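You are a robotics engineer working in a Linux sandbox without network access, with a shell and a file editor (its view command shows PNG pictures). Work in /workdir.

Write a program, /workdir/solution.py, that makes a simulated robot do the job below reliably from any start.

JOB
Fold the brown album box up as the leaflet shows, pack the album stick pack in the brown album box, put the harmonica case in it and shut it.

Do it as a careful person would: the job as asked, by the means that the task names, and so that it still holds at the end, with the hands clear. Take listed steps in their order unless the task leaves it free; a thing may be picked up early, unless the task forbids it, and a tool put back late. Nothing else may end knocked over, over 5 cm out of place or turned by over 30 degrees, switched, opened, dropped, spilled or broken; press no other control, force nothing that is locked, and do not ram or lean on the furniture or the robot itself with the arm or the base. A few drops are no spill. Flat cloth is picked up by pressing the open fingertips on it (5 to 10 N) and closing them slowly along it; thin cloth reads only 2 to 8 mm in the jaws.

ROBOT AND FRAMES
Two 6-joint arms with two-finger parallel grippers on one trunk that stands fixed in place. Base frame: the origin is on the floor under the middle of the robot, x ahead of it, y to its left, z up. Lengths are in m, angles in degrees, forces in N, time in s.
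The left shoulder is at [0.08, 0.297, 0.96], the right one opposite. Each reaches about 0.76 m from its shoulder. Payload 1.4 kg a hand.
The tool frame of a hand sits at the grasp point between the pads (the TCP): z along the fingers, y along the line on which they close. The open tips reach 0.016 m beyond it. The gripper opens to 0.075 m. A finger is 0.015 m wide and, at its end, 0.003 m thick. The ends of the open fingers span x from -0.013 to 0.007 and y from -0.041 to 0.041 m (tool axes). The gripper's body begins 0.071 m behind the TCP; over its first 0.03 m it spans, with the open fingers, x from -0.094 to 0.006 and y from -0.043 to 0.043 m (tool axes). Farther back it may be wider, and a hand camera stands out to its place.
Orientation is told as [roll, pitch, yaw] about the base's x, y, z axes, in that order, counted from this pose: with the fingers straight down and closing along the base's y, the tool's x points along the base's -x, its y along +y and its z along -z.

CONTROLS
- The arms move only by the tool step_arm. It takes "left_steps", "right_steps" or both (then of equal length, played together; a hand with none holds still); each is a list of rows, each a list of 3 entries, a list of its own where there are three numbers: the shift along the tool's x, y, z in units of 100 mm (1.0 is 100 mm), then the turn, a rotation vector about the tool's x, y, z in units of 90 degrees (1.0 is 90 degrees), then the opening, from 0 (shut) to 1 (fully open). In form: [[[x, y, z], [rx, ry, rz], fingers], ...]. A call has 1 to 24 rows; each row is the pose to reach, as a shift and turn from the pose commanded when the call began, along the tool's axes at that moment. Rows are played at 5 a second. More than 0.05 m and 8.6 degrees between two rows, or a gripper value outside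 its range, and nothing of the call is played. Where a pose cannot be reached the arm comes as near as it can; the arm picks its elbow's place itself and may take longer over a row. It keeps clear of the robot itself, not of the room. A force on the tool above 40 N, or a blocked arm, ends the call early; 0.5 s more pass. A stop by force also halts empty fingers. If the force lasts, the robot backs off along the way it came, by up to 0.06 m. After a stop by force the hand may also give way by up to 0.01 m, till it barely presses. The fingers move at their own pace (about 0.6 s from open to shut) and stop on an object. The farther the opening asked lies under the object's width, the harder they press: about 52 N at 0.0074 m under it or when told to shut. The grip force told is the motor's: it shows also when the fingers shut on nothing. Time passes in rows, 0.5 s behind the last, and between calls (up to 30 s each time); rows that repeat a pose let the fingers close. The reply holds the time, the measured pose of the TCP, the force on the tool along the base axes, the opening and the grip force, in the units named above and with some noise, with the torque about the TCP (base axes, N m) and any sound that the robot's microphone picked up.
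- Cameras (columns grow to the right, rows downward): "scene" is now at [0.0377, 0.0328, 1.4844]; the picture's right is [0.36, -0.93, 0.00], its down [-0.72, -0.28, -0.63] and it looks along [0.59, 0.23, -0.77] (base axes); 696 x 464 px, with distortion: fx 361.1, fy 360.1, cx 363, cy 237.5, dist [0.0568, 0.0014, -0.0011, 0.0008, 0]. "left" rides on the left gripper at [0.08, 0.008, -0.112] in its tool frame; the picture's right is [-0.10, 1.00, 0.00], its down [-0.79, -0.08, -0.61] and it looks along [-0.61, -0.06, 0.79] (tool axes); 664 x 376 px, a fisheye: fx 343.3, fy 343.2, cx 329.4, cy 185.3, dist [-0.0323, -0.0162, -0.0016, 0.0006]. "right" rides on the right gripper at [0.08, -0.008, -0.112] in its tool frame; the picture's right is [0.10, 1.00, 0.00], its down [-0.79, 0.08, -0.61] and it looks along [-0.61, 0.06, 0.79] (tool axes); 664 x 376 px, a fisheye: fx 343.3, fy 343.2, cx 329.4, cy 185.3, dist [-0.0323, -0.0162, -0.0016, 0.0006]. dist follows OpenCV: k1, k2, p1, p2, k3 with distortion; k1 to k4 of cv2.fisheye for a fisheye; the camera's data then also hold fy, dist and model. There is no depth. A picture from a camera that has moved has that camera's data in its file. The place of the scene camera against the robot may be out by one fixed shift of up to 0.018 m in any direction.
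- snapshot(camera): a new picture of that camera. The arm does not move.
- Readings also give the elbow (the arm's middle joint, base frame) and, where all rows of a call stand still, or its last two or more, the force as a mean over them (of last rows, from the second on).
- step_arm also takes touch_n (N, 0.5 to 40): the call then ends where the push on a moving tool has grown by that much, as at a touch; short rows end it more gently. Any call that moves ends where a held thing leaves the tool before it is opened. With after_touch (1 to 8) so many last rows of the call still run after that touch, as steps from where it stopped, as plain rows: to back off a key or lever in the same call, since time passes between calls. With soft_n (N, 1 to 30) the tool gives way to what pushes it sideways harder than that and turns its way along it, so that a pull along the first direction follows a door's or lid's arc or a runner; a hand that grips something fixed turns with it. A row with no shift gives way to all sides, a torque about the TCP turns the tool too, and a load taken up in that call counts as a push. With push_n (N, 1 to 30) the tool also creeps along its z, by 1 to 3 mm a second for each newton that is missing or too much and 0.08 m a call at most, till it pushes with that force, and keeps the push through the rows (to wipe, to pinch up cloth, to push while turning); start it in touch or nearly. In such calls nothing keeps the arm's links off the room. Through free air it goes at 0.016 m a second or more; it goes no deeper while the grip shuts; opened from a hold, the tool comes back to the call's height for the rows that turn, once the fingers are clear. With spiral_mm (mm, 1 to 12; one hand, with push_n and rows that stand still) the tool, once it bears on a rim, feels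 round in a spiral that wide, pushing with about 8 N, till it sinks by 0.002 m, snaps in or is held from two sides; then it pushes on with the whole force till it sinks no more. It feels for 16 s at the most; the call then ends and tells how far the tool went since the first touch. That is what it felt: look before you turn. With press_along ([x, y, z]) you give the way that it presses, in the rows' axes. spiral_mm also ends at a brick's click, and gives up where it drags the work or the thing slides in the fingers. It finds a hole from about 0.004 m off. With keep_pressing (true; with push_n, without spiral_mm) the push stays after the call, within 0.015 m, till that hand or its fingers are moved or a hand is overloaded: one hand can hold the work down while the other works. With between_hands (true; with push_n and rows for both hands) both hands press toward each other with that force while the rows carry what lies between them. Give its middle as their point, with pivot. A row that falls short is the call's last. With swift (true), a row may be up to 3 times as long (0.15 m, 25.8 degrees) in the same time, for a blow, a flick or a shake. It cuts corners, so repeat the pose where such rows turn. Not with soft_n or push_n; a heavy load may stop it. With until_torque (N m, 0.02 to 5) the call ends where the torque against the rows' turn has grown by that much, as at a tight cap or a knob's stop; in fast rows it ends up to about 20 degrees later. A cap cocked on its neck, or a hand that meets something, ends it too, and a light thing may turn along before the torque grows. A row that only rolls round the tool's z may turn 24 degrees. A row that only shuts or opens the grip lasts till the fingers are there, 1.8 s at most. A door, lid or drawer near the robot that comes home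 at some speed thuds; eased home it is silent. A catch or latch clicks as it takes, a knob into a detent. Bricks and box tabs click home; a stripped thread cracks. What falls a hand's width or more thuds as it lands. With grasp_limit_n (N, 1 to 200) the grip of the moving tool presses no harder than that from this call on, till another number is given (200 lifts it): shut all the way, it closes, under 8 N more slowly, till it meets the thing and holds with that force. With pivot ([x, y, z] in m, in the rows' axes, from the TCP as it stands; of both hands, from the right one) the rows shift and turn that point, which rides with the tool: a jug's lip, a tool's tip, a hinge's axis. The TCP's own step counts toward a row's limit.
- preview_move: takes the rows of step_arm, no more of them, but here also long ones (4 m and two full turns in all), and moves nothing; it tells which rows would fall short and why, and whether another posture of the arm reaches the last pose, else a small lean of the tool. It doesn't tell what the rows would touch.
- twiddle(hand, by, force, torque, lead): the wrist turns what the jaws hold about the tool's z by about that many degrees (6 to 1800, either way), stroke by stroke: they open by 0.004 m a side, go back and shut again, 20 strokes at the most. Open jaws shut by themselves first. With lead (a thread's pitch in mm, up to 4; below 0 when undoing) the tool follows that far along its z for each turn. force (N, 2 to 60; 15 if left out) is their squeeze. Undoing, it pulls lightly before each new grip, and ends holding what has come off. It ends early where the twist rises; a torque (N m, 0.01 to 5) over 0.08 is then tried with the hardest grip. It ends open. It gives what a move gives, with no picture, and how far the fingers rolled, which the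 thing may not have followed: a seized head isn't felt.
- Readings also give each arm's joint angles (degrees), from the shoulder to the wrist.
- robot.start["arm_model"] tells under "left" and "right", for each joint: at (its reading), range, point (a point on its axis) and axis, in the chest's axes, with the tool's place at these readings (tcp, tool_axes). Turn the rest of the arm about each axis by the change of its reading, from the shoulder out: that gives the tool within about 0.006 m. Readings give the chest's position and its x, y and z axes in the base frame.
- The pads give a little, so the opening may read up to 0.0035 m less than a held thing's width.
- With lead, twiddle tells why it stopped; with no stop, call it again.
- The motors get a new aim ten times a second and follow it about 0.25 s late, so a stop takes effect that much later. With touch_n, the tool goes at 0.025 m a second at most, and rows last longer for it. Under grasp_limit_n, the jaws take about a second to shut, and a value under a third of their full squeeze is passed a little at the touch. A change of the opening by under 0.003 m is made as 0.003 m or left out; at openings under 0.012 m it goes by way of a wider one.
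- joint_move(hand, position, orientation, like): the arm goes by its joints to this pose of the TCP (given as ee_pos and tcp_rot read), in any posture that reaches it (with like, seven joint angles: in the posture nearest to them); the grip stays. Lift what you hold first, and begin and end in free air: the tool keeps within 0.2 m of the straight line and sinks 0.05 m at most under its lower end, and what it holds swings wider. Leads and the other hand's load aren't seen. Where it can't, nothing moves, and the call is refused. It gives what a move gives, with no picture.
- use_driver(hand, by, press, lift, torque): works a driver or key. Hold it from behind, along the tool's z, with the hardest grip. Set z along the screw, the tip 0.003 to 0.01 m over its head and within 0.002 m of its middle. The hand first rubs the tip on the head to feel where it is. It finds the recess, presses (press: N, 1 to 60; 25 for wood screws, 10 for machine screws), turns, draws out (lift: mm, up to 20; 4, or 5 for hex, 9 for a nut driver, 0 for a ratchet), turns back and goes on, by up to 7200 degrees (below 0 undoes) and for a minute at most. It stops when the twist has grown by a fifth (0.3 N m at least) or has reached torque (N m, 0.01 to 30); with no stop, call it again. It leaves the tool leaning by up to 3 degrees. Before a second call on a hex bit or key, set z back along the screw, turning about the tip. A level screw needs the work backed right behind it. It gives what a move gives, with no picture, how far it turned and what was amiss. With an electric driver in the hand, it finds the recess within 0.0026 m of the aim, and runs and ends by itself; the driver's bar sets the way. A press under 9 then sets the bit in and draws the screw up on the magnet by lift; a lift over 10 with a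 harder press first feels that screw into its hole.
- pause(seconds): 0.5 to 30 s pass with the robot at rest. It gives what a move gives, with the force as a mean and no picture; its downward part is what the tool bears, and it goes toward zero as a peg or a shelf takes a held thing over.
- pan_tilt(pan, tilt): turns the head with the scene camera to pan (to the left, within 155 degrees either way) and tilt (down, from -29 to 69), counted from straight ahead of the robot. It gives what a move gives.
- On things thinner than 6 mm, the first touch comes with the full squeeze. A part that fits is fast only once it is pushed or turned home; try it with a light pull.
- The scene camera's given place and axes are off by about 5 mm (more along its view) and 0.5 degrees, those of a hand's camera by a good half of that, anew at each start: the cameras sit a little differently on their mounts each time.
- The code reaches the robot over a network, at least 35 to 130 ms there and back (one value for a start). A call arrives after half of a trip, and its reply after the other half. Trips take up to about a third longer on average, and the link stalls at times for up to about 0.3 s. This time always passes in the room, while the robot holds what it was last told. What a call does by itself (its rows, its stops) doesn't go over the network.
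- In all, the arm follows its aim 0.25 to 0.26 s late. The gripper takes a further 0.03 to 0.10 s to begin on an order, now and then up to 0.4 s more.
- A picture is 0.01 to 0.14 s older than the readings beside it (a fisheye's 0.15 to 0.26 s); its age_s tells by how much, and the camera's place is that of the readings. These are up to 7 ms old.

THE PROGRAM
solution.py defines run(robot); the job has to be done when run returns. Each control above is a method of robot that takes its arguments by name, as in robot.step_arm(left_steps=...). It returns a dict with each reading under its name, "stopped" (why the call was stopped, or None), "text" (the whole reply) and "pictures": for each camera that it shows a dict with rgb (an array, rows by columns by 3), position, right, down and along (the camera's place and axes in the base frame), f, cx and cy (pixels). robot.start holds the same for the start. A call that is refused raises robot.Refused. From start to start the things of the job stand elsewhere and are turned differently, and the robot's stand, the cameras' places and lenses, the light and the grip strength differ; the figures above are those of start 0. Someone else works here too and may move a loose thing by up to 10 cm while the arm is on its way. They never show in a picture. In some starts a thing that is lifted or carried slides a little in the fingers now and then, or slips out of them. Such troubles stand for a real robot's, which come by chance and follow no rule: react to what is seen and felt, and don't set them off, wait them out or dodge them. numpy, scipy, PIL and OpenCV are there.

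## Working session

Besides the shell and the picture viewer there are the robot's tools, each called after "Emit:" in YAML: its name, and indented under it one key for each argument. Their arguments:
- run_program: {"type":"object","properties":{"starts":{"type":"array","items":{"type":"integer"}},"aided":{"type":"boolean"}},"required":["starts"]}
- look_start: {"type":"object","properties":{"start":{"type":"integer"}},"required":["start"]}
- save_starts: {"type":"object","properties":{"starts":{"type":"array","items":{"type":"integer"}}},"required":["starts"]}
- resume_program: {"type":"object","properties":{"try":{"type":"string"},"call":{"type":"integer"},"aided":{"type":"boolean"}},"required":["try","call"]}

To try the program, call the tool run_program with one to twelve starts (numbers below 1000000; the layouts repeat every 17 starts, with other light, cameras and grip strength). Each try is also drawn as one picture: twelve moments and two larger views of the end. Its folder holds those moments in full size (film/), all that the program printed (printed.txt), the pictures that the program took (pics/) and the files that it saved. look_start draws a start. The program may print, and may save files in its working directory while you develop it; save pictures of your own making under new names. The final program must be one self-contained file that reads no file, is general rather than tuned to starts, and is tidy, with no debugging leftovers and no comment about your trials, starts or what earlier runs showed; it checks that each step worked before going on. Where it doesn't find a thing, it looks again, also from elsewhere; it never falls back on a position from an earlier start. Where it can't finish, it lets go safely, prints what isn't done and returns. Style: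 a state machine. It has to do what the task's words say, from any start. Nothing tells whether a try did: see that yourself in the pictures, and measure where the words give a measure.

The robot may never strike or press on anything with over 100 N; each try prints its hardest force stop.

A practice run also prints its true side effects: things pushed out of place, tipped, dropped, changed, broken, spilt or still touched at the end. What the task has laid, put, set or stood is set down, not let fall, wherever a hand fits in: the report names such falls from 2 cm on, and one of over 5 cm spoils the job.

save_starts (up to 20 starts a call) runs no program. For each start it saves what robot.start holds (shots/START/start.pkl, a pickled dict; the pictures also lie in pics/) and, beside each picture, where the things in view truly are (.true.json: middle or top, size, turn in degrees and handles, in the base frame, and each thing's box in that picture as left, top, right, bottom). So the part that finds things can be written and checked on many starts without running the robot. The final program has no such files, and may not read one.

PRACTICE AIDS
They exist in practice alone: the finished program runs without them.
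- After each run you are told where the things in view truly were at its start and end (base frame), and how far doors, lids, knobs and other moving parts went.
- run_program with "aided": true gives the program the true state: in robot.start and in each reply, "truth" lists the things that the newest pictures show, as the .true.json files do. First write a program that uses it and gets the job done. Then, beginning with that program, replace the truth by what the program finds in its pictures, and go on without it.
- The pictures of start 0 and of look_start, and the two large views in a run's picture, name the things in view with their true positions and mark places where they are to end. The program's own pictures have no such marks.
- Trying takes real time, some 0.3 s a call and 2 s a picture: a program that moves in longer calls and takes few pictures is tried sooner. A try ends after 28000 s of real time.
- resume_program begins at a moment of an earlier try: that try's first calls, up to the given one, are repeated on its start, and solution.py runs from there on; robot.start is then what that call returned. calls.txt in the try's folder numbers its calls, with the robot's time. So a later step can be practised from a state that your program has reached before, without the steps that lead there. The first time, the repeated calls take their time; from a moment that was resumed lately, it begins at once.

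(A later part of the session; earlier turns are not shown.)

```bash
cd /workdir/dev; sed -n 1,125p dbg.py | cut -c1-260
```

```text
# ---- development helpers
import json, pickle, os, time, sys, io, base64, zlib, traceback
np.set_printoptions(precision=1, suppress=True, linewidth=220)
LOG = open('log.txt', 'w') if os.path.exists('solution.py') and not os.path.exists('dev') else None
OPT = dict(stop=None, mirror=False, save=True)
CKS = {}
def P(*a): print(*a, file=LOG, flush=True)
TN = {'left side':'side L','right side':'side R','left front ear':'front ear L','right front ear':'front ear R','left back ear':'back ear L','right back ear':'back ear R','front wall':'front','wall top':'top','inner wall':'inner','back wall':'back','lid':'lid'
def things(tr):
    if not tr: return {}
    tr = tr['things'] if isinstance(tr, dict) else tr
    return {t['name'].replace('brown album box', '').strip() or 'box': t for t in tr}
def short(n): return ''.join(w[0] for w in n.split()) if ' ' in n else n
PIV = {'lid flap': (0, 283.7), 'wall top': (0, -130.6), 'front wall': (0, -81.7), 'back wall': (0, 81.7), 'lid': (0, 130.6), 'left side': (-96.6, 0), 'right side': (96.6, 0)}
def truepose(T):
    ks = [k for k in PIV if k in T and abs(T[k]['pivot'][2] - 0.7415) < 0.0016]
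    A = np.array([(0, 0)] + [PIV[k] for k in ks]) @ [1, 1j]; Bq = np.array([T['box']['centre'][:2]] + [T[k]['pivot'][:2] for k in ks]) @ [1e3, 1e3j]
    z = ((Bq - Bq.mean()) * np.conj(A - A.mean())).sum() + 6000 * np.exp(1j * T['box']['yaw'] * RAD); z /= abs(z); c = Bq.mean() - z * A.mean()
    return np.array([c.real, c.imag, np.angle(z) / RAD])
def tangles(T): return {TN[k]: t['now'] for k, t in T.items() if k in TN}
def bstate(b): return ' '.join('%s=%.0f' % (short(k), a) for k, a in b.angles().items() if abs(a) > 0.7) + ' box%s' % b.box
def overlay(b, view, sc=1, x=None):
    im = cv2.resize(view.picture['rgb'][:, :, ::-1], None, fx=sc, fy=sc, interpolation=cv2.INTER_CUBIC); cam = b.camera(view, x)[0]
    m = cv2.resize(view.blind.astype(np.uint8), None, fx=sc, fy=sc); cv2.drawContours(im, cv2.findContours(m, cv2.RETR_LIST, cv2.CHAIN_APPROX_NONE)[0], -1, (255, 0, 0), 1)
    for f, col in ((CARD.contours, (0, 0, 255)), (CARD.rims, (0, 255, 0))):
        for p in f(b.frames(x), cam)[1]: cv2.circle(im, tuple(np.round(((p+.5)*sc-.5)*16).astype(int)), 10, col, -1, cv2.LINE_AA, 4)
    return im if view.name == 'scene' else cv2.rotate(im, cv2.ROTATE_180)
D = dict(n=0, T={}, shown={}, bad=0, rig=None, box=None, share=0)
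def caller():
    f = sys._getframe(2); names = []; me = arm = None
    while f:
        n = f.f_code.co_name
        if n not in ('call', 'play', 'move', 'glide', 'follow', '_counted', 'view', '<listcomp>', 'work', 'run', 'wrapped') and not (n == 'swing' and isinstance(f.f_locals.get('self'), Arm)):
            if not names: me, arm = f.f_locals.get('self'), f.f_locals.get('arm')
            names.append(n)
        f = f.f_back
    return names[0] if names else '', me, arm
_call = Rig.call
def _counted(self, control, **k):
    D['rig'] = self; D['n'] += 1; r = _call(self, control, **k); T = things(r.get('truth')); D['T'].update(T); D['fresh'] = T
    D['pending'] = (D['n'], control, caller(), [h for h in ROOT if h + '_steps' in k], r)
    if control != 'step_arm': flush(self)
    return r
def flush(self):
    if not D.get('pending'): return
    n, control, (name, me, arm), hands, r = D.pop('pending'); s = ''; T = D['fresh']
    for h in hands:
        a = self.arms[h]; w = a.width; s += ' ' + h[0].upper()
        if isinstance(me, Straddle) and (a is arm): s += ' B(%.0f,%.0f) A(%.0f,%.0f) th%.0f' % (*me.measure(a, -w * 500), *me.measure(a, w * 500), rotvec(a.tool()[1] @ me.upright.T) @ me.axis)
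        elif name not in ('travel',): F = self.belief.frames(); s += ' (%.0f,%.0f,%.0f)' % tuple((a.here().at - F[1][0]) @ F[0][0] * 1e3)
        s += ' w%.0f' % (w * 1e3) + (' g%.0f' % r[h + '_grip_force'] if r[h + '_grip_force'] > 2 else '')
    if name in OPT.get('forces', ()): s += ' F%.0f,%.0f' % (r['left_contact_force'][2], r['right_contact_force'][2])
    for k, v in sorted(tangles(T).items()):
        if k in OPT.get('fine', ()): s += ' %s=%.1f' % (short(k), v)
        elif abs(v - D['shown'].get(k, 0)) > 1.9: s += ' %s=%.0f' % (short(k), v); D['shown'][k] = v
    if 'box' in T:
        c = np.array([*np.array(T['box']['centre']) * 1e3, T['box']['yaw'], T['box']['tilt']])
        if D['box'] is None or abs(c - D['box']).max() > 1.9: s += ' box(%.0f,%.0f,%.0f' % (c[0], c[1], c[3]) + (',t%.0f)' % c[4] if c[4] > 1 else ')'); D['box'] = c
    if r['stopped']: s += ' STOP ' + ('left-tool' if 'held thing' in r['stopped'] else r['stopped'][:80])
    for l in r['text'].split('\n'):
        if 'out of reach' in l or 'heard' in l: s += ' !' + l.replace('out of reach, approached as far as the arm can', 'OOR')[:110]; D['bad'] += 'reach' in l
    if s or control not in ('snapshot', 'pause'): P('%d %s%s' % (n, name if control == 'step_arm' else control, s))
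    if D['bad'] > 12: raise SystemExit
Rig.call = _counted
_play = Rig.play
def _flushed(self, plans, **o):
    try: return _play(self, plans, **o)
    finally: flush(self)
_counted0 = _counted
def _counted(self, control, **k):
    if D.get('pending'): flush(self)
    return _counted0(self, control, **k)
_flushed.__code__ = _flushed.__code__.replace(co_name='play'); Rig.play = _flushed; Rig.call = _counted
_fit = Belief.fit_card
def _fit_card(self, *a):
    r = _fit(self, *a); D['share'] = r[2]; return r
Belief.fit_card = _fit_card
def dump_view(view, name, **k):
    if OPT['save']: pickle.dump(dict(name=view.name, pic={**view.picture, 'rgb': cv2.imencode('.png', view.picture['rgb'])[1]}, arms=view.arms, T=dict(D['T']), fresh=list(D['fresh']), **k), open('%s%04d.pkl' % (name, D['n']), 'wb'))
_locate = locate
def locate(belief, view, unsure=None, span=0.03, turn=4):
    dump_view(view, 'v', x=belief.x.copy(), cov=belief.cov.copy(), mount=belief.mount, unsure=dict(unsure or {}), span=span, turn=turn); t0 = time.process_time()
    ok = _locate(belief, view, unsure, span, turn); T = D['T']; s = ''; A = belief.angles()
    if 'box' in T: s = 'dbox%s' % (belief.box - truepose(T)); s += ''.join(' %s=%.0f/%.0f' % (short(k), A[k], v) for k, v in tangles(T).items() if abs(A[k] - v) > 2 or k in (unsure or {}))
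    else: s = bstate(belief)
    P('%d LOOK %s %s %.2f %s' % (D['n'], view.name[0], 'ok' if ok else 'FAIL', D['share'], s))
    if OPT['mirror'] and 'box' in T:
        for k, v in tangles(T).items():
            if abs(A[k] - v) > 2.5 or not ok: belief.reset(belief.slot(k), v, 1)
        if ok and abs(belief.box - truepose(T) - D.setdefault('off', belief.box - truepose(T))).max() < 9: D['off'] = belief.box - truepose(T)
        elif 'off' in D: belief.reset(belief.part['box'], truepose(T) + D['off'], (1.5, 1.5, .5)); P('  box mirrored'); return True
    return ok
_find = Item.find
def _item_find(self, view, camera, table):
    ok = _find(self, view, camera, table); t = D['T'].get(self.name); b = D['rig'].belief
    if view.name != 'scene': dump_view(view, 'i', x=b.x.copy(), cov=b.cov.copy(), mount=b.mount, item=self.name, table=(table.place, table.turn))
    P('%d ITEM %s %s %s' % (D['n'], self.name[:5], view.name[0], 'no' if not ok else '%s %.0f' % (self.footing.place[:2] * 1e3, self.footing.turn)), 'true %s %.0f' % (np.array(t['centre']) * 1e3, t['yaw']) if t else '')
    return ok
Item.find = _item_find
_room = Bench.make_room
def _make_room(self, steps):
    t0 = time.process_time(); r = _room(self, steps); P('ROOM', [(a.hand[0], *[getattr(x, 'name', x) for x in w]) for a, w in r], "'%.0f')" % steps[0].best(self.site, [self.belief.box])[0], self.belief.box); return r
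Bench.make_room = _make_room
_place = Planner.route
def _placed(self, *a):
    t0 = time.process_time(); r = _place(self, *a); P('PLACE', a[1], '->', r[0][-1], len(r[0]), '%.0f' % r[1], 'cpu %.0f' % (time.process_time() - t0)); return r
Planner.route = _placed
class Saver(pickle.Pickler):
    def persistent_id(self, o):
        if isinstance(o, type) and globals().get(o.__name__) is o: return o.__name__
        if o is D['rig'].robot: return 'ROBOT'
        if o is D['rig'].reply: return 'REPLY'
        if isinstance(o, np.ndarray) and o.size > 2000 and len(o) != len(D['rig'].belief.x): return 'NONE'
def checkpoint(job, state):
    if getattr(job, 'overview', None) is not None: return
    f = io.BytesIO(); Saver(f).dump((job, state, {k: D[k] for k in ('n', 'shown', 'box', 'T')}, D.get('off'))); open('ck%04d.bin' % D['n'], 'wb').write(pickle.dumps((job.rig.reply['time'], job.rig.reply['left_ee_pos'], zlib.compress(f.getvalue()))))
def wrap_state(name):
    method = getattr(Job, name)
    def wrapped(self, attempt):
        if name == OPT['stop']: P('STOPPED before', name); raise SystemExit
        if self.planner: checkpoint(self, name)
        P('== %s %d call %d t=%.0f %s' % (name, attempt, D['n'], self.rig.reply['time'], ' '.join('%s=%.0f' % (short(k), v) for k, v in sorted(tangles(D['T']).items()) if abs(v) > 1.5) if not attempt else ''))
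        try: return method(self, attempt)
        except Trouble as t: P('TROUBLE', t); raise
```

```bash
cd /workdir/dev; python3 - <<'E'
s=open('dbg.py').read()
s=s.replace("""    ks = [k for k in PIV if k in T and abs""","""    ks = [k for k in PIV if k in T and k in D.get('fresh', T) and 'box' in D.get('fresh', T) and abs""")
s=s.replace("""s = 'dbox%s' % (belief.box - truepose(T));""","""s = 'dbox%s%s' % (belief.box - truepose(T), '' if 'box' in D.get('fresh', T) else '?');""")
s=s.replace("""if abs(A[k] - v) > 2 or k in (unsure or {}))""","""if abs(A[k] - v) > 2.9 or k in (unsure or {}))""")
open('dbg.py','w').write(s)
s=open('vv.py').read().replace("lib.D['T']=d['T'];","lib.D['T']=d['T']; lib.D['fresh']=d['fresh'];"); 
s=s.replace("""    W=max(i.shape[1] for i in ims); cv2.imwrite('/tmp/m.png',np.vstack([np.pad(i,((0,0),(0,W-i.shape[1]),(0,0))) for i in ims]))""","""    W=max(i.shape[1] for i in ims); H=max(i.shape[0] for i in ims); ims=[np.pad(i,((0,H-i.shape[0]),(0,W-i.shape[1]),(0,0))) for i in ims]; n=2 if W<800 and len(ims)>1 else 1; ims+=[ims[0]*0]*(-len(ims)%n)
    cv2.imwrite('/tmp/m.png',np.vstack([np.hstack(ims[i:i+n]) for i in range(0,len(ims),n)]))""")
open('vv.py','w').write(s)
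E
./mk.sh; python3 vv.py 1 073_10:v0207 073_10:v0216 073_10:v0218 073_10:v0246
```

```text
0 LOOK l ok 0.86 dbox[12.8 -4.7  0.2]
0 LOOK l FAIL 0.27 dbox[ 40.2 -29.6   6.2] feR=85/1
0 LOOK l ok 0.62 dbox[-14.  -51.2  -0.9] feR=79/1
0 LOOK l ok 0.78 dbox[-4.9  2.8  0.6] feR=108/1
```

View /tmp/m.png

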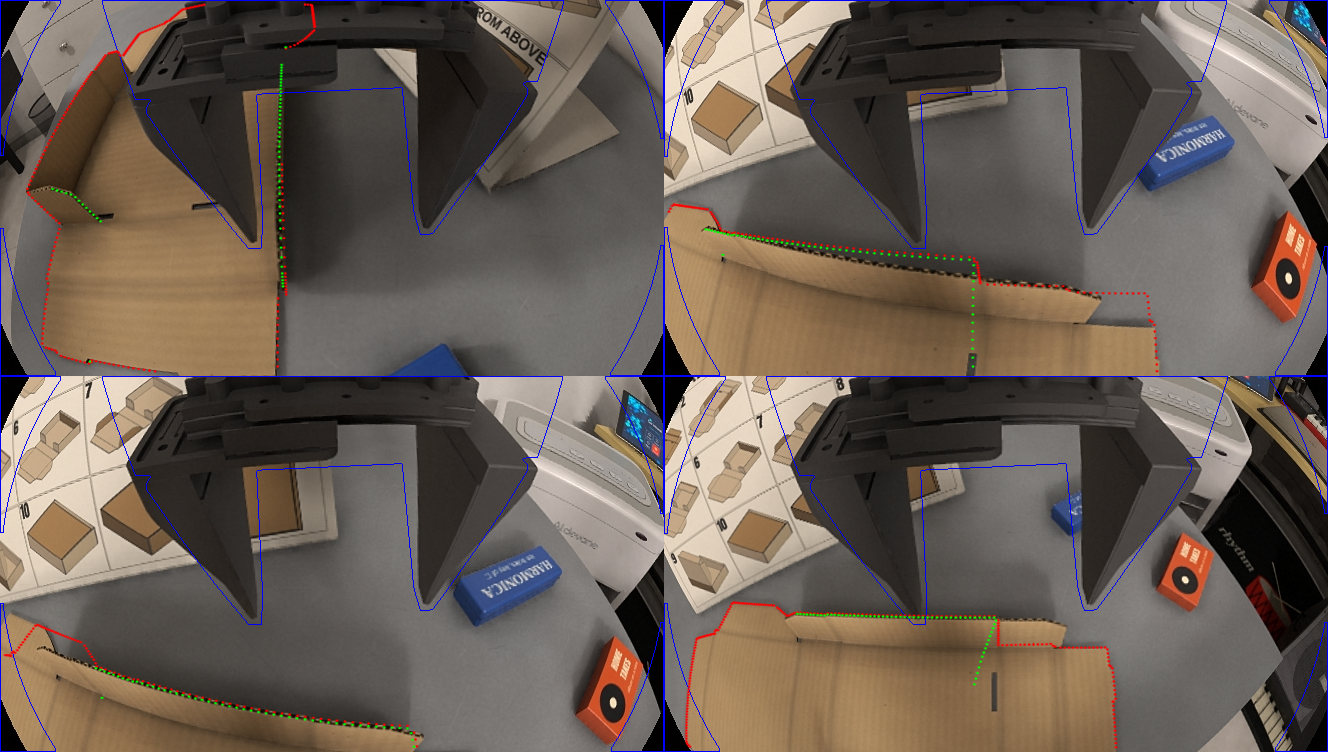

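```bash
cd /workdir/dev; grep -E "^(20[3-9])\b" ../runs/073_start10/calls.txt; grep -E "^20[5-8] " ../runs/073_start10/log.txt | cut -c1-200; cat > t.py <<'E'
from vv import *
for n in ('v0205','v0207','v0231'):
    b,v,d=load_view('073_10:'+n); print(n,{k:x for k,x in d['pic'].items() if k in('age_s',)}, 'q',v.arms['left'][0],'lag',v.arms['left'][1])
    cam,(p,R)=b.camera(v); F=b.frames(); print('  tip',(p+R@TIP-F[1][0])@F[0][0]*1e3, 'x',b.x[b.part['left']], 'sd',np.sqrt(np.diag(b.cov))[b.part['left']][:12])
    x0=b.x.copy(); lib._locate(b,v,d['unsure'],d['span'],d['turn']); print('  d',(b.x-x0)[b.part['left']],(b.x-x0)[b.part['box']]); cam,(p,R)=b.camera(v); F=b.frames(); print('  tip',(p+R@TIP-F[1][0])@F[0][0]*1e3)
E
python3 t.py
```

```text
203 417.0 s step_arm
204 418.5 s step_arm
205 418.6 s snapshot
206 422.9 s step_arm
207 423.0 s snapshot
208 425.3 s step_arm
209 427.1 s step_arm
205 LOOK l ok 0.98 dbox[  3.7   6.4 -10.6] feL=82/83
206 travel L w75
207 LOOK l ok 0.86 dbox[ 19.9   2.8 -10.1]
208 swing L (97,-123,26) w39 feR=4 box(422,210,-15)
v0205 {'age_s': 0.182} q [-30.3  17.6 114.5  38.5  88.9  -8.7] lag [-1.  -1.  -0.9  0.9 -0.7 -1. ]
  tip [-75.5 -80.6  90.1] x [-0.3  0.7  0.4  0.9 -0.3 -0.5  2.   0.  -0.5  0.2 -1.2  0.   2.7  0.5 -2.2  0.   0.2 -0.2 -0.3  0.9 -1.3] sd [0.5 0.3 0.3 0.3 0.1 0.2 4.9 3.7 1.1 0.1 0.2 0.3]
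  d [ 0.1 -0.1  0.  -0.   0.   0.  -0.  -0.2  0.1  0.   0.1  0.   0.1  0.1 -0.1  0.  -0.  -0.   0.   0.  -0.1] [-3.9  7.8  1.6]
  tip [-72.  -85.1  90.2]
v0207 {'age_s': 0.169} q [-22.8  77.1  19.1  82.2  92.4 -98.6] lag [ 0.6  0.6 -0.2  1.   0.9 -0.8]
  tip [ 149.1 -128.    55. ] x [-0.2  0.6  0.4  0.9 -0.3 -0.5  2.  -0.2 -0.5  0.2 -1.1  0.   2.8  0.6 -2.2  0.1  0.1 -0.2 -0.3  0.9 -1.5] sd [0.5 0.2 0.3 0.3 0.1 0.2 4.9 3.7 1.1 0.1 0.2 0.3]
  d [ 0.3 -0.2 -0.4  0.5  0.1  0.1 -0.9 -0.8 -1.7  0.1  0.1  0.  -0.2 -0.1 -0.   0.   0.   0.1  0.  -0.1 -0.3] [16.2 -3.7  0.4]
  tip [ 130.7 -127.    56.4]
v0231 {'age_s': 0.171} q [-26.9  47.6  69.2  70.3  91.  -18.3] lag [-0.5  1.  -1.   1.  -1.  -0.5]
  tip [ 65.6 -94.2  92. ] x [ 0.7  0.1  0.8  0.8 -0.3 -0.2  0.3 -3.2 -0.2  0.3 -1.   0.1  2.8  0.5 -2.   0.1  0.1 -0.2 -0.3  0.8 -2. ] sd [0.5 0.2 0.2 0.2 0.1 0.2 4.9 3.6 0.9 0.1 0.1 0.3]
  d [0. 0. 0. 0. 0. 0. 0. 0. 0. 0. 0. 0. 0. 0. 0. 0. 0. 0. 0. 0. 0.] [0. 0. 0.]
  tip [ 65.6 -94.2  92. ]
```

```bash
cd /workdir/dev; cat > t.py <<'E'
from ck import *
j=load('/workdir/runs/073_start10/ck0205.bin'); arm=j.arms['left']
from vv import load_view
b,v,d=load_view('073_10:v0205')
def reply(arms):
    r={}
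    for h,(q,lag,load,w) in arms.items():
        p,R=forward(h,q)[:2]; r[h+'_p']=(p,R); r[h+'_gripper_width']=w
    return r
j.rig.reply=reply(v.arms); Arm.read=lambda s:s.rig.reply[s.hand+'_p']
pose=EarTurner(j.belief.frames(),'front ear R',1,0).vantage(0)
print(j.belief.link_angles('left',pose.tcp,pose.R),JOINT_LOW,JOINT_HIGH,FORE_BEND, pose.tcp)
Arm.swing=lambda s,path,w:[print(q) for q in path]
j.travel(arm,pose)
b,v,d=load_view('073_10:v0207'); print(forward('left',v.arms['left'][0])[0]*1e3, d['pic']['position'])
j=load('/workdir/runs/073_start10/ck0218.bin'); print(j.arms['left'].stiction,j.arms['left'].doubt)
E
python3 t.py; grep -n "def vantage" -A2 src/50_strokes.py | tail -3
```

```text
(array([-23.3,  77.5,  13.8,  97.4,  91.9, -98.9]), np.float64(-0.0939183830351853)) [-148.  -88.    2.  -88.    2. -118.] [148. 118. 175.  88. 178. 118.] 13.760785111791238 [0.5 0.1 0.8]
[-30.3  18.4 115.   39.5  88.6  -9.1]
[-23.3  77.5  20.   87.   91.9 -98.9]
[538.9  43.7 814.6] [ 0.5 -0.   0.9]
[0.2 0.3 0.2 0.6 0.5 0.4] 1.0
174:    def vantage(self, angle):
175-        return self.pose(angle, WIDE, 55, max(angle, self.first))
176-
```

```bash
cd /workdir/dev; cat > t.py <<'E'
from vv import *
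for n in ('v0242','v0246'):
    b,v,d=load_view('073_10:'+n); print(d['unsure'],d['span'],d['turn'],b.box,b.angles()['front ear R'])
    x=overlay_card(b,v,b.x,d['span'],d['turn']); print(x[b.part['box']])
    for y in (x,b.x):
        print([scan_crease(b,v,y,'front ear R',np.arange(0,111,2.5))[b.slot('front ear R')]])
E
python3 t.py
```

```text
{'front ear R': (0, 110)} 0.03 4 [377.8 230.6 -25.2] 85.0
[395.3 220.6 -19.2]
[np.float64(105.0)]
[np.float64(0.0)]
{'front ear R': (0, 110)} 0.12 32 [377.8 230.6 -25.2] 85.0
[387.8 220.6 -21.2]
[np.float64(107.5)]
[np.float64(0.0)]
```

```bash
cd /workdir/runs; sed -n '/^== sides 6/,/^== sides 9/p' 073_start6/log.txt | grep -vE '^[0-9]+ (travel [LR] w[0-9]+( g[0-9]+)?$|snapshot)' | cut -c1-150 | head -50; grep -E "LOOK.*s[LR]=" 073_start6/log.txt | awk '{printf "%s:%s ", $1, $NF}'
```

```text
== sides 6 call 88 t=178 
PLACE [457.4 147.   -6.9] -> [400.  200.   -0.8] 6 21 cpu 5
91 LOOK l ok 0.85 dbox[-9.   0.6 -0.6]
92 take L (-101,27,29) w32
93 take L (-100,29,29) w2 g52 sL=90 box(462,147,-7)
94 slide_box L (-165,66,29) w2 g52 box(406,201,-1)
95 leave L (-165,66,29) w28 sL=82
96 leave L (-165,65,85) w28
98 LOOK l ok 0.90 dbox[-12.1   6.9   9.1]
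ROOM [('l', 'side R', 0, -1, -10)] '22') [399.  201.3  -1. ]
101 LOOK l ok 0.71 dbox[-11.9   6.5   9.2]
102 lift L B(-19,11) A(55,4) th-5 w75
103 lift L B(-24,4) A(50,-1) th-4 w75
104 lift L B(-27,-2) A(47,-5) th-2 w74
105 lift L B(-24,-2) A(45,-5) th-3 w69 g14
106 lift L B(-22,-2) A(45,-0) th1 w68 g14 sR=6
107 lift L B(-20,-2) A(41,9) th10 w62 sR=0
108 lift L B(-21,-0) A(31,27) th28 w58
109 lift L B(-18,3) A(47,40) th30 w75
110 lift L B(-23,51) A(52,51) th0 w75
112 LOOK l ok 0.71 dbox[-11.1   5.7   9.3] sR=1/0
== sides 7 call 112 t=225 
ROOM [('l', 'side R', 0, -1, -10)] '22') [398.4 200.8  -1.1]
113 lift L B(-21,11) A(54,5) th-5 w75
114 lift L B(-26,3) A(49,-2) th-4 w75
115 lift L B(-29,-2) A(46,-5) th-3 w74
116 lift L B(-24,-1) A(45,-5) th-3 w70 g14
117 lift L B(-23,-2) A(45,-0) th2 w69 g14 sR=6
118 lift L B(-22,-2) A(40,9) th10 w63 sR=0
119 lift L B(-20,1) A(31,28) th28 w58
120 lift L B(-20,2) A(46,39) th30 w75
121 lift L B(-26,52) A(49,51) th-0 w75 box(404,202,-1)
123 LOOK l ok 0.70 dbox[-11.7   4.9   9.4] sR=2/0
== sides 8 call 123 t=244 
ROOM [('l', 'side R', 0, -1, -10)] '22') [397.5 200.4  -1.1]
124 lift L B(-19,12) A(56,6) th-5 w75
125 lift L B(-24,4) A(51,-1) th-4 w75
126 lift L B(-27,-2) A(48,-5) th-3 w75
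127 lift L B(-23,-1) A(46,-5) th-3 w68 g14
128 lift L B(-22,-2) A(45,-0) th1 w68 g14 sR=6
129 lift L B(-21,-2) A(39,9) th10 w61 sR=0
130 lift L B(-21,0) A(30,26) th27 w57
131 lift L B(-18,2) A(47,39) th29 w74
132 lift L B(-22,53) A(53,53) th0 w74
134 LOOK l ok 0.71 dbox[-11.4   5.4   9.5] sR=1/0
== sides 9 call 134 t=262 
35:sL=10/10 46:sL=21/23 58:sL=53/53 68:sL=70/70 78:sL=80/80 88:sL=82/82 112:sR=1/0 123:sR=2/0 134:sR=1/0 145:sR=1/0 156:sR=2/0 167:sR=1/0 178:sR=2/0 189:sR=1/0 200:sR=2/0 211:sR=2/0 222:sR=1/0 233:sR=1/0 
```

```bash
cd /workdir/runs; sed -n '/^== lid 0/,$p' 073_start13/log.txt | grep -vE '^[0-9]+ (travel [LR] w[0-9]+( g[0-9]+)?$|snapshot)' | cut -c1-170 | sed 's/ g[345][0-9]//; s/ A([-0-9,]*) \(th-[0-9]*\) w0/ \1/' | head -42;  grep -E "^(ROOM|PLACE)" 073_start13/log.txt | tail -12
```

```text
== lid 0 call 417 t=815 back=2 beL=86 beR=89 flap=53 front=89 feL=90 feR=90 inner=95 sL=90 sR=89 top=84 wL=94 wR=95
ROOM [('l', 1, 20), ('r', -1, 25)] '13') [480.5  59.5  31.5]
420 LOOK r ok 0.99 dbox[-6.2  0.9  0.1] front=86/89 top=48/84 inner=86/95
422 LOOK l ok 0.85 dbox[-7.   1.   0.1] beR=92/89 top=48/84 inner=80/95
424 lid R (5,-82,64) w0
425 lid R (3,-76,55) w0
426 lift L B(234,9) th-50
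427 lift L B(216,3) th-50 STOP stopped in row 9 (left hand): the force on the tool passed its limit at 40 N (th
428 lift L B(193,8) th-50 flap=56 box(491,49,32)
429 lift L B(111,149) th-50 flap=53 lid=6 box(513,10,33,t14)
430 lift L B(60,20) th-50 back=8 lid=1 box(557,-64,33)
431 sweep L B(-6,54) th-46 back=14 lid=4 box(585,-115,31)
432 sweep L B(-15,113) th-45 box(586,-117,32,t10)
433 sweep L B(-32,112) th-45 back=11 box(601,-135,32,t10)
434 sweep L B(-35,97) th-44 box(606,-142,32,t8)
435 sweep L B(-39,84) th-43 lid=2 box(610,-148,32,t5)
436 sweep L B(-43,91) th-33 back=8 box(612,-151,32,t8)
437 sweep L B(-41,88) A(22,48) th-32 w75 back=6 box(616,-157,33,t8)
438 settle L B(-42,79) A(7,33) th-42 w68 lid=0 box(619,-162,32,t7)
439 settle L B(-44,72) A(6,27) th-42 w68
440 settle L B(-46,70) A(3,24) th-43 w68 box(621,-164,32,t6)
441 settle L B(-43,66) A(7,21) th-42 w68
442 lid R (-35,-140,85) w0
== tuck 0 call 442 t=860 back=6 beL=86 beR=89 flap=54 front=89 feL=90 feR=90 inner=95 sL=89 sR=89 top=84 wL=94 wR=95
443 LOOK r FAIL 0.00 dbox[-141.   224.3    0. ] back=89/6 lid=60/-0 beR=92/89 flap=54/54 top=48/84 inner=80/95
444 watch_lid R (-48,-159,101) w0
445 LOOK r FAIL 0.00 dbox[-141.   224.3    0. ] back=89/6 lid=60/-0 beR=92/89 flap=54/54 top=48/84 inner=80/95
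446 leave L B(94,102) A(148,50) th-44 w75 back=-10 lid=-11 wL=81 box(638,-226,34,t68)
447 let_go L (-11,205,73) w75
448 let_go L (-11,204,95) w75
449 let_go R (-45,-175,100) w20 flap=51 wL=79
450 let_go R (-45,-175,100) w20
452 travel R w75 box(413,-185,77,t7) !heard: thud
== check 0 call 452 t=878 back=-10 beL=86 beR=89 flap=51 front=90 feL=90 feR=90 inner=96 lid=-10 sL=89 sR=89 top=83 wL=79 wR=94
454 LOOK s FAIL 0.00 dbox[ 67.1 245.7 -45.2] back=89/-10 lid=85/-10 wL=93/79 beR=92/89 flap=87/51 top=48/83 inner=80/96
454 LOOK s FAIL 0.00 dbox[ 67.1 245.7 -45.2] back=89/-10 lid=55/-10 wL=93/79 beR=92/89 flap=55/51 top=48/83 inner=80/96
454 LOOK s FAIL 0.00 dbox[ 67.1 245.7 -45.2] back=62/-10 lid=52/-10 wL=93/79 beR=92/89 flap=55/51 top=48/83 inner=80/96
454 LOOK s FAIL 0.00 dbox[ 67.1 245.7 -45.2] back=40/-10 lid=60/-10 wL=93/79 beR=92/89 flap=55/51 top=48/83 inner=80/96
454 LOOK s FAIL 0.00 dbox[ 67.1 245.7 -45.2] back=50/-10 lid=20/-10 wL=93/79 beR=92/89 flap=55/51 top=48/83 inner=80/96
454 LOOK s FAIL 0.00 dbox[ 67.1 245.7 -45.2] back=25/-10 lid=15/-10 wL=93/79 beR=92/89 flap=55/51 top=48/83 inner=80/96
454 LOOK s FAIL 0.00 dbox[ 67.1 245.7 -45.2] back=5/-10 lid=15/-10 wL=93/79 beR=92/89 flap=55/51 top=48/83 inner=80/96
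454 LOOK s FAIL 0.00 dbox[ 67.1 245.7 -45.2] back=89/-10 lid=85/-10 wL=93/79 beR=92/89 flap=87/51 top=48/83 inner=80/96
PLACE [357.  188.7  19.1] -> [400.  140.   31.2] 5 18 cpu 0
ROOM [('l', 'wing R', -15, 1, 0)] '18') [402.  139.8  31.4]
PLACE [394.6 137.9  32.1] -> [500.   60.   25.2] 8 21 cpu 0
ROOM [('l', 'wing L', 15, -1, 0)] '22') [498.7  62.6  25.6]
ROOM [('l', 'wing L', 15, -1, 0)] '22') [498.7  61.4  26. ]
ROOM [('l', 'wing L', 15, -1, 0)] '22') [497.4  61.4  25.3]
ROOM [('l', 'flap', 0, 1, 0)] '25') [498.9  62.5  24.3]
ROOM [('l', 'flap', 0, 1, 0)] '25') [501.3  58.4  24.7]
ROOM [('l', 'wing L', 15, -1, 10)] '23') [504.7  57.6  24.6]
PLACE [504.1  56.2  25.2] -> [480.   60.   31.2] 3 15 cpu 0
ROOM [('l', 'wing R', -15, 1, -20)] '14') [482.7  61.3  30.9]
ROOM [('l', 1, 20), ('r', -1, 25)] '13') [480.5  59.5  31.5]
```

```bash
cd /workdir/dev; grep -h STOP ../runs/073_*/log.txt | grep -v left-tool | cut -c1-200; cat > t.py <<'E'
from ck import *
for run,c,way,box in (('073_start13','0417',(1,20),(480.5,59.5,31.5)),('064_start0','0472',(1,25),(459.9,56.6,29.5)),('073_start9','0538',(1,15),(483,41,30))):
  j=load(f'/workdir/runs/{run}/ck{c}.bin')
  cl=Closer(CARD.frames(box,{}),*way)
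  for r in (228,216,195):
    pose=cl.tip((r,3),-50); q=inverse('left',pose.tcp,pose.R)[0]; p,R,pts,ax=forward('left',q)
    J=np.vstack([np.cross(ax,p-pts).T,ax.T]); m,rad=hand_balls(p,R,0)
    print(run,r,q,'Jinv',np.linalg.norm(np.linalg.inv(J.T)[:3],axis=0),'clear',((j.site.clearance(m)-rad)*1e3).min().round(),'low',((m[:,2]-TABLE-rad)*1e3)[2:].round(),pts[4]*1e3)
E
python3 t.py
```

```text
31 lift L B(-11,5) A(38,32) th30 w56 sR=4 STOP stopped in row 4 (left hand): the arm was blocked (hand on something outside); t
42 lift L B(-10,4) A(37,31) th30 w54 sR=14 STOP stopped in row 4 (left hand): the arm was blocked (hand on something outside); t
144 scoop L B(27,7) A(60,-1) th-14 w34 sL=12 STOP stopped in row 2 (left hand): the force on the tool passed its limit at 40 N (th
427 lift L B(216,3) A(216,3) th-50 w0 STOP stopped in row 9 (left hand): the force on the tool passed its limit at 40 N (th
61 scoop L B(15,9) A(44,4) th-10 w30 sR=22 STOP stopped in row 1 (left hand): the force on the tool passed its limit at 40 N (th
109 lift L B(-10,5) A(35,30) th30 w51 sR=23 box(469,121,31) STOP stopped in row 4 (left hand): the arm was blocked (hand on something outside); t
073_start13 228 [ 32.9  53.1 107.4  50.2 135.3  23.9] Jinv [3.  3.9 5.4 4.9 1.5 3.7] clear 26.0 low [ 8. 15.  3. 41. 17. 55. 71. 56.] [338.4 480.  843.9]
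073_start13 216 [ 30.8  52.6 108.1  48.1 136.4  21.3] Jinv [3.  3.9 5.4 5.  1.5 3.8] clear 32.0 low [ 8. 15.  3. 41. 17. 55. 71. 56.] [344.7 469.7 843.9]
073_start13 195 [ 27.2  51.9 109.1  44.4 138.   16.6] Jinv [3.  3.9 5.4 5.2 1.3 4.1] clear 43.0 low [ 8. 15.  3. 41. 17. 55. 71. 56.] [355.6 451.8 843.9]
064_start0 228 [ 32.4  57.2 101.7  59.2 132.2  29.9] Jinv [2.9 3.8 5.6 4.6 1.8 3.1] clear 29.0 low [ 6. 12. -3. 36. 14. 53. 73. 50.] [347.7 482.3 837.9]
064_start0 216 [ 30.3  56.7 102.3  57.5 133.5  27.7] Jinv [2.9 3.8 5.6 4.7 1.8 3.3] clear 33.0 low [ 6. 12. -3. 36. 14. 53. 73. 50.] [353.6 471.8 837.9]
064_start0 195 [ 26.8  56.  103.3  54.4 135.5  23.6] Jinv [2.9 3.8 5.6 4.8 1.6 3.5] clear 38.0 low [ 6. 12. -3. 36. 14. 53. 73. 50.] [363.9 453.5 837.9]
073_start9 228 [ 30.6  49.1 113.4  40.6 137.5  17.9] Jinv [3.1 3.9 5.2 5.4 1.2 4.2] clear 27.0 low [11. 17.  8. 46. 19. 58. 69. 61.] [336.6 463.3 849. ]
073_start9 216 [ 28.4  48.6 114.2  38.2 138.3  14.9] Jinv [3.1 3.9 5.2 5.5 1.1 4.4] clear 33.0 low [11. 17.  8. 46. 19. 58. 69. 61.] [342.6 452.9 849. ]
073_start9 195 [ 24.7  47.9 115.3  33.7 139.5   9.6] Jinv [3.1 3.9 5.2 5.7 0.9 4.6] clear 44.0 low [11. 17.  8. 46. 19. 58. 69. 61.] [353.1 434.7 849. ]
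```

```bash
cd /workdir/runs; for s in 2 4 6 9 10 13; do echo "## $s"; awk '/^== ears/{exit} /^ROOM/{printf "\n%s %s %s%s%s%s ", $2,$4,$5,$6,$7,""} / lift /{n++; if(match($0,/ g[0-9]+/)) printf "%s", substr($0,RSTART,RLENGTH); if(match($0,/ s[LR]=-?[0-9]+/)) printf "%s", substr($0,RSTART+3,RLENGTH-3); if(/STOP/) printf " STOP"} / scoop /{if(/STOP/) printf " STOP"; if(!sc) printf " scoop"; sc=1} / iron /{if(!sc) printf " iron"; sc=1} /LOOK.* s[LR]=/{printf " -> %s", $NF; sc=0}' 073_start$s/log.txt | tr -d "[(',)]" | grep -v iron | head -9; done
```

```text
## 2

l R 010  g17 g16=5 g16=17=20=16 -> sR=16/16
l R 010  scoop -> sR=55/54
l L -25-10  g17 g17=4 g17=16 -> sL=15/16
l L -25-10  g15 g12=20 g12=34 g5=59=27 -> sL=27/27
l L -25-10  scoop STOP STOP STOP -> sL=53/53
## 4

l R 010  g16 g14=5 g10=16=1 -> sR=1/1
l R 010  g20 g18=6 g17=18=7 -> sR=6/7
l R 010  g13 g14=11 g14=24 g3=41=21 -> sR=20/21
l R 010  scoop STOP -> sR=54/54
l L -25-1-10  g13 g15=5 g14=17=10 -> sL=10/10
l L -25-1-10  g12 g15=14 g13=27 g5=55=23 -> sL=22/23
l L -25-1-10  scoop STOP STOP STOP STOP STOP -> sL=54/54
## 6

l L 2510  g18 g17=6 g17=16=10 -> sL=10/10
l L 2510  g11 g12=16 g14=29 g4=51=23 -> sL=21/23
l L 010  scoop -> sL=53/53
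l R 0-1-10  g14 g14=6=0 -> sR=1/0
l R 0-1-10  g14 g14=6=0 -> sR=2/0
l R 0-1-10  g14 g14=6=0 -> sR=1/0
l R 0-1-10  g14 g13=6=0 -> sR=1/0
l R 0-1-10  g11 g15=6=0 -> sR=2/0
## 9

l L 25-110  g15 g17=5 g12=16=13 -> sL=12/13
l L 25-110  g12 g10=18 g10=30 g4=48=24 -> sL=23/24
l L 0-110  scoop -> sL=53/52
l R -251-20  g15 g15=5 g12=17=4 -> sR=5/4
l R -251-20  g15 g14=10 g11=21=38=13 -> sR=13/13
l R -251-20  g12 g12=19 g10=31=23 STOP -> sR=24/23
l R 01-20  scoop -> sR=55/54
## 10

l R 01-20  g10 g8=6 g11=17=4 STOP -> sR=6/4
l R 01-20  g10 g7=10 g11=22=14 STOP -> sR=16/14
l R 01-10  g9 g13=19 g9=32 g4=54=24 -> sR=24/24
l R 01-10  scoop STOP STOP -> sR=55/54
l L 2510  g15 g14=5 g16=18=3 -> sL=3/3
l L 2510  g8 g15=11 g11=23 g2=41=15 -> sL=15/15
l L 25-10  scoop STOP -> sL=31/16
l L 0-10  -> sL=23/16 scoop -> sL=53/53
## 13

l L 0-10  g16 g14=5 g15=17=13 -> sL=13/13
l L 0-10  g12 g16=18 g14=31 g5=59=26 -> sL=26/26
l L 0-10  scoop STOP STOP STOP -> sL=54/54
l R 010  g16 g17=7 g17=19 g6=44=17 -> sR=16/17
l R 010  scoop -> sR=54/54
```

```bash
cd /workdir/dev; sed -n 125,175p dbg.py | cut -c1-220; cat embed.py | head -20; grep -n "^STIFFNESS\|^TIP\|^FULL" src/10_geom.py
```

```text
        except Trouble as t: P('TROUBLE', t); raise
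    setattr(Job, name, wrapped)
for _n in Job.STATES: wrap_state(_n)
def run(robot):
    key = sorted(CKS, key=lambda k: abs(k[0] - robot.start['time']) + 300 * abs(k[1] - robot.start['left_ee_pos'][0])) if robot.start['time'] > 1 else []
    if key: P('resumed', key[0], robot.start['time'], robot.start['left_ee_pos'][0])
    try:
        if not key: job = Job(robot); D['rig'] = job.rig; D['T'].update(things(robot.start.get('truth'))); job.work()
        else:
            class Loader(pickle.Unpickler):
                def persistent_load(self, k): return robot if k == 'ROBOT' else robot.start if k == 'REPLY' else None if k == 'NONE' else globals()[k]
            old, state, d, off = Loader(io.BytesIO(zlib.decompress(base64.b64decode(CKS[key[0]])))).load(); D.update(d, rig=old.rig)
            if off is not None: D['off'] = off
            job = Job.__new__(Job); _init = Bench.__init__; Bench.__init__ = lambda *a: None; job.__init__(robot); Bench.__init__ = _init
            vars(job).update({k: v for k, v in vars(old).items() if k != 'steps'}); job.planner = Planner(job.site, job.belief.box); [vars(a).setdefault('doubt', 1.0) for a in job.arms.values()]; job.work(state)
        P('END t=%.0f' % job.rig.reply['time'], ' '.join('%s=%.0f' % (short(k), v) for k, v in sorted(tangles(D['T']).items())))
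    except SystemExit: P('EXIT')
    except Exception: P(traceback.format_exc()[-900:]); print('exception')
"""embed.py RUN:CALL ... -> st.py with the checkpoints"""
import sys,glob,base64,pickle
o=''
for a in sys.argv[1:]:
    r,c=a.split(':'); run=sorted(glob.glob('/workdir/runs/%s*'%r) if '_' not in r else glob.glob('/workdir/runs/%s'%r.replace('_','_start')))[-1]
    t,p,b=pickle.load(open(f'{run}/ck{int(c):04d}.bin','rb')); o+='CKS[(%r, %r)] = %r\n'%(t,float(p[0]),base64.b64encode(b)); print(run.split('/')[-1],c,len(b))
open('/workdir/dev/st.py','w').write(o)
120:STIFFNESS = np.array([80, 80, 80, 10, 10, 10.0]) * RAD      # N m a degree
121:TIP_Z, TIP_THICK, FULL_OPEN = 0.016, 0.003, 0.075
122:TIP = np.array([0, 0, TIP_Z])
```

```bash
cd /workdir/dev; python3 embed.py 073_6:112; cat > x2.py <<'E'
OPT['fine']=('side R',)
def trial(self, arm, twist=0.22, limit=21, press=25, spins=(5,15), th0=-2.6, one=False, keep=0.0, top=7):
    angle=0
    reach = self.edge(angle)[0]
    arm.glide(self.toe((reach + 7, 20), -4.5, WIDE), self.toe((reach + 7, 5), -4.5, WIDE))
    arm.glide(self.toe((reach + 7, -1.5), -4.5, WIDE, press=2.5), self.toe((reach - 2, -1.5), -4.5, WIDE, press=2, inward=1), speed=0.02)
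    now = self.measure(arm, WIDE / 2)[0]
    self.origin = self.origin + self.out * min(0, now - reach) / 1000
    depth = WIDE - max(now, reach)
    x, z = self.edge(np.arange(angle, 80.0)) + [[depth + 3], [-1.5]]
    overlap = max(0.0, z[0] + 3); spans = np.sqrt(x * x + z * z - overlap ** 2); tilts = (np.arctan2(z, x) - np.arctan2(overlap, spans)) / RAD
    def pose(tilt, twist=0.0):
        return self.heel(depth, tilt, np.interp(tilt, tilts, spans), press=press, inward=5, twist=twist, squeeze=np.interp(tilt, (-2.3, 8, 26), (11, 13, 14)))
    arm.glide(self.heel(depth, -3.5, WIDE, press=3, twist=0.12), self.heel(depth, th0, WIDE, press=press, inward=5, twist=twist))
    arm.glide(pose(th0, twist), dwell=2, grasp_limit_n=limit)
    if one: arm.glide(pose(1.5), pose(top), spin=spins[1])
    else: arm.glide(pose(1.5), spin=spins[0]); arm.glide(pose(top), spin=spins[1])
    for _ in range(3): arm.glide(pose(top), dwell=2)
    arm.glide(self.heel(depth, 0, WIDE, press=6), grasp_limit_n=200)
    arm.glide(self.heel(depth, 0, WIDE, press=1), self.heel(depth, 0, WIDE, 20))
def sides(self, attempt):
    arm=self.call_on('left')
    for way,kw in ((('side R',0,-1,-10),{}),(('side R',0,-1,-10),dict(twist=0.55)),(('side R',0,-1,-10),dict(one=True)),(('side R',0,-1,-10),dict(limit=32,press=28)),(('side R',0,-1,0),{}),(('side R',25,-1,0),dict(twist=0.55))):
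        P('##',way,kw, self.site.room('left',Folder(self.belief.frames(),*way).outline))
        trial(self.get_ready(arm,Folder,way),arm,**kw); self.touched()
    raise SystemExit
Job.sides=sides; wrap_state('sides')
E
./mk.sh st.py x2.py
```

```text
073_start6 112 166190
```

Emit:
resume_program:
  try: "073_start6"
  call: 112
  aided: true

```text
start 6: the program ran to its end; ended at 341 s after 75 calls; force stops 0; side effects: none; picture: runs/075_start6/film.png
truly, at the start (base frame, m): brown album box middle [0.461, 0.149, 0.741], turned -7.0 degrees; album stick pack middle [0.399, -0.164, 0.749], turned -86.0 degrees; brown album box inside top [0.461, 0.151, 0.743], turned -7.0 degrees; harmonica case middle [0.554, -0.102, 0.751], turned -162.0 degrees; brown album box left lid wing middle [0.376, 0.371, 0.741], turned to 0.0 degrees (shut 90.0, open 0.0); brown album box left back ear middle [0.353, 0.269, 0.741], turned to 0.0 degrees (shut 90.0, open 0.0); brown album box lid flap middle [0.497, 0.451, 0.741], turned to 0.0 degrees (shut 90.0, open 0.0); brown album box lid middle [0.486, 0.355, 0.741], turned to 0.0 degrees (shut 90.0, open 0.0); brown album box back wall middle [0.474, 0.255, 0.741], turned to -0.0 degrees (shut 90.0, open 0.0); brown album box left side middle [0.341, 0.164, 0.741], turned to 0.0 degrees (shut 90.0, open 0.0)
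truly, at the end (base frame, m): brown album box middle [0.401, 0.202, 0.741], turned -1.0 degrees; album stick pack middle [0.399, -0.164, 0.749], turned -86.0 degrees; brown album box inside top [0.401, 0.204, 0.743], turned -1.0 degrees; harmonica case middle [0.554, -0.102, 0.751], turned -162.0 degrees; brown album box right side middle [0.522, 0.2, 0.742], turned to 0.1 degrees (shut 90.0, open 0.0); brown album box right front ear middle [0.52, 0.092, 0.742], turned to 0.3 degrees (shut 90.0, open 0.0); brown album box right back ear middle [0.524, 0.305, 0.742], turned to 0.3 degrees (shut 90.0, open 0.0); brown album box front wall middle [0.399, 0.096, 0.742], turned to 0.2 degrees (shut 90.0, open 0.0); brown album box wall top middle [0.399, 0.068, 0.742], turned to -0.0 degrees (shut 90.0, open 0.0); brown album box back wall middle [0.403, 0.308, 0.742], turned to 0.0 degrees (shut 90.0, open 0.0); brown album box inner wall middle [0.398, 0.04, 0.742], turned to -0.0 degrees (shut 90.0, open 0.0); brown album box left side middle [0.301, 0.204, 0.766], turned to 82.1 degrees (shut 90.0, open 0.0); brown album box left front ear middle [0.299, 0.096, 0.766], turned to -0.3 degrees (shut 90.0, open 0.0); brown album box right lid wing middle [0.516, 0.41, 0.742], turned to 0.2 degrees (shut 90.0, open 0.0); brown album box left back ear middle [0.303, 0.309, 0.766], turned to -0.3 degrees (shut 90.0, open 0.0); brown album box lid middle [0.405, 0.409, 0.742], turned to -0.0 degrees (shut 90.0, open 0.0)
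truly, parts that move: brown album box left lid wing turns from 90 (shut) to 0 (open) degrees: 0 at the start, 0 to 0.2 on the way, 0.2 at the end; brown album box left back ear turns from 90 (shut) to 0 (open) degrees: 0 at the start, -6.7 to 0.2 on the way, -0.3 at the end; brown album box lid flap turns from 90 (shut) to 0 (open) degrees: 0 at the start, 0 to 0 on the way, 0 at the end; brown album box lid turns from 90 (shut) to 0 (open) degrees: 0 at the start, -0.2 to 0.2 on the way, -0 at the end; brown album box back wall turns from 90 (shut) to 0 (open) degrees: -0 at the start, -0.2 to 0.2 on the way, 0 at the end; brown album box left side turns from 90 (shut) to 0 (open) degrees: 0 at the start, 0 to 138.9 on the way, 82.1 at the end; brown album box left front ear turns from 90 (shut) to 0 (open) degrees: -0 at the start, -6.6 to -0 on the way, -0.3 at the end; brown album box front wall turns from 90 (shut) to 0 (open) degrees: -0 at the start, -0 to 0.3 on the way, 0.2 at the end
```

```bash
cd /workdir/dev; ./last | grep -E "^##|trial" | awk '/^##/{printf "\n%s\n",$0; n=0; next} {n++; if(n>=3 && n<=9){$1="";$2="";$3=""; printf "%s |",$0}}' | sed 's/sR=//g'
```

```text
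#### 075_start6

## ('side R', 0, -1, -10) {} [24.]
   B(-28,-2) A(47,-5) th-2 w74 0.1 |   B(-24,-2) A(45,-5) th-3 w69 g14 0.1 |   B(-24,-2) A(45,-1) th1 w69 g13 5.1 |   B(-24,-2) A(41,5) th7 w65 0.1 |   B(-23,-2) A(41,5) th7 w65 0.1 |   B(-24,-2) A(41,5) th7 w65 0.1 box(404,201,-1) |   B(-24,-2) A(41,5) th7 w65 0.1 |
## ('side R', 0, -1, -10) {'twist': 0.55} [24.]
   B(-26,-2) A(48,-5) th-3 w74 0.1 |   B(-22,-2) A(46,-5) th-3 w68 g12 0.0 |   B(-21,-2) A(46,-0) th1 w67 g14 6.0 |   B(-20,-2) A(42,6) th7 w62 0.1 |   B(-20,-2) A(42,6) th7 w62 0.1 |   B(-20,-2) A(42,6) th7 w62 0.1 |   B(-20,-2) A(42,6) th7 w62 0.1 |
## ('side R', 0, -1, -10) {'one': True} [24.4]
   B(-26,-2) A(49,-5) th-2 w74 0.1 |   B(-22,-2) A(45,-5) th-3 w68 g11 0.1 |   B(-21,-2) A(41,5) th7 w62 0.1 |   B(-21,-2) A(41,5) th7 w62 0.1 |   B(-21,-2) A(41,5) th7 w62 0.1 |   B(-21,-2) A(41,5) th7 w62 0.1 |   B(-18,1) A(55,2) th1 w73 0.1 |
## ('side R', 0, -1, -10) {'limit': 32, 'press': 28} [24.3]
   B(-24,-2) A(49,-5) th-2 w73 0.1 |   B(-22,-2) A(46,-5) th-3 w68 g15 0.1 |   B(-22,-2) A(45,-1) th1 w67 g16 5.7 |   B(-21,-2) A(41,5) th7 w62 0.1 |   B(-21,-2) A(40,5) th7 w62 0.1 |   B(-21,-2) A(40,5) th7 w62 0.1 |   B(-21,-2) A(40,5) th7 w62 0.1 |
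## ('side R', 0, -1, 0) {} [20.5]
   B(-27,-2) A(46,-6) th-3 w73 0.1 |   B(-25,-2) A(45,-6) th-3 w69 g15 0.1 |   B(-24,-2) A(45,-1) th1 w69 g14 6.0 |   B(-25,-2) A(43,6) th7 w69 g18 14.3 |   B(-25,-2) A(43,6) th7 w69 g17 14.3 |   B(-25,-2) A(43,6) th7 w69 g18 14.3 |   B(-25,-2) A(43,6) th7 w69 g17 14.3 |
## ('side R', 25, -1, 0) {'twist': 0.55} [16.8]
   B(-28,-2) A(47,-6) th-3 w75 0.0 |   B(-23,-2) A(45,-6) th-3 w68 g12 0.1 |   B(-23,-2) A(45,-1) th1 w68 g10 6.3 |   B(-22,-2) A(44,6) th7 w66 g13 13.9 |   B(-22,-2) A(44,6) th7 w66 g12 13.9 |   B(-22,-2) A(43,6) th7 w66 g13 13.9 |   B(-22,-2) A(43,6) th7 w66 g12 13.9 |
```

```bash
cd /workdir/dev; python3 - <<'E'
s=open('dbg.py').read()
old=s[s.index("    for f, col in ((CARD.contours"):s.index("    return im if view.name")]
new="""    for f, seek, image, col in ((CARD.contours, step_along, view.brown, (0, 0, 255)), (CARD.rims, ridge_along, view.flutes, (0, 255, 0))):
        _, px, nm = f(b.frames(x), cam)
        if not len(px): continue
        sh, ok = seek(image, view.blind, px, nm, 3, 0.05)
        for p, good, bl in zip(px, ok & (abs(sh) < 1.2), sample(view.blind, px)):
            if not bl: cv2.circle(im, tuple(np.round(((p+.5)*sc-.5)*16).astype(int)), 12, col if good else (255, 255, 255) if col[2] else (255, 255, 0), -1, cv2.LINE_AA, 4)
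"""
open('dbg.py','w').write(s.replace(old,new))
E
./mk.sh; python3 vv.py 1.1 073_6:v0101 073_4:v0194 073_4:v0207 073_10:v0152
```

```text
0 LOOK l ok 0.71 dbox[-7.   0.4 -0. ]
0 LOOK l ok 0.76 dbox[ 4.9  0.1 -0. ]
0 LOOK l ok 0.74 dbox[4.5 0.4 0.1]
0 LOOK l ok 0.85 dbox[-4.1  0.4 -0.2] sL=31/16
```

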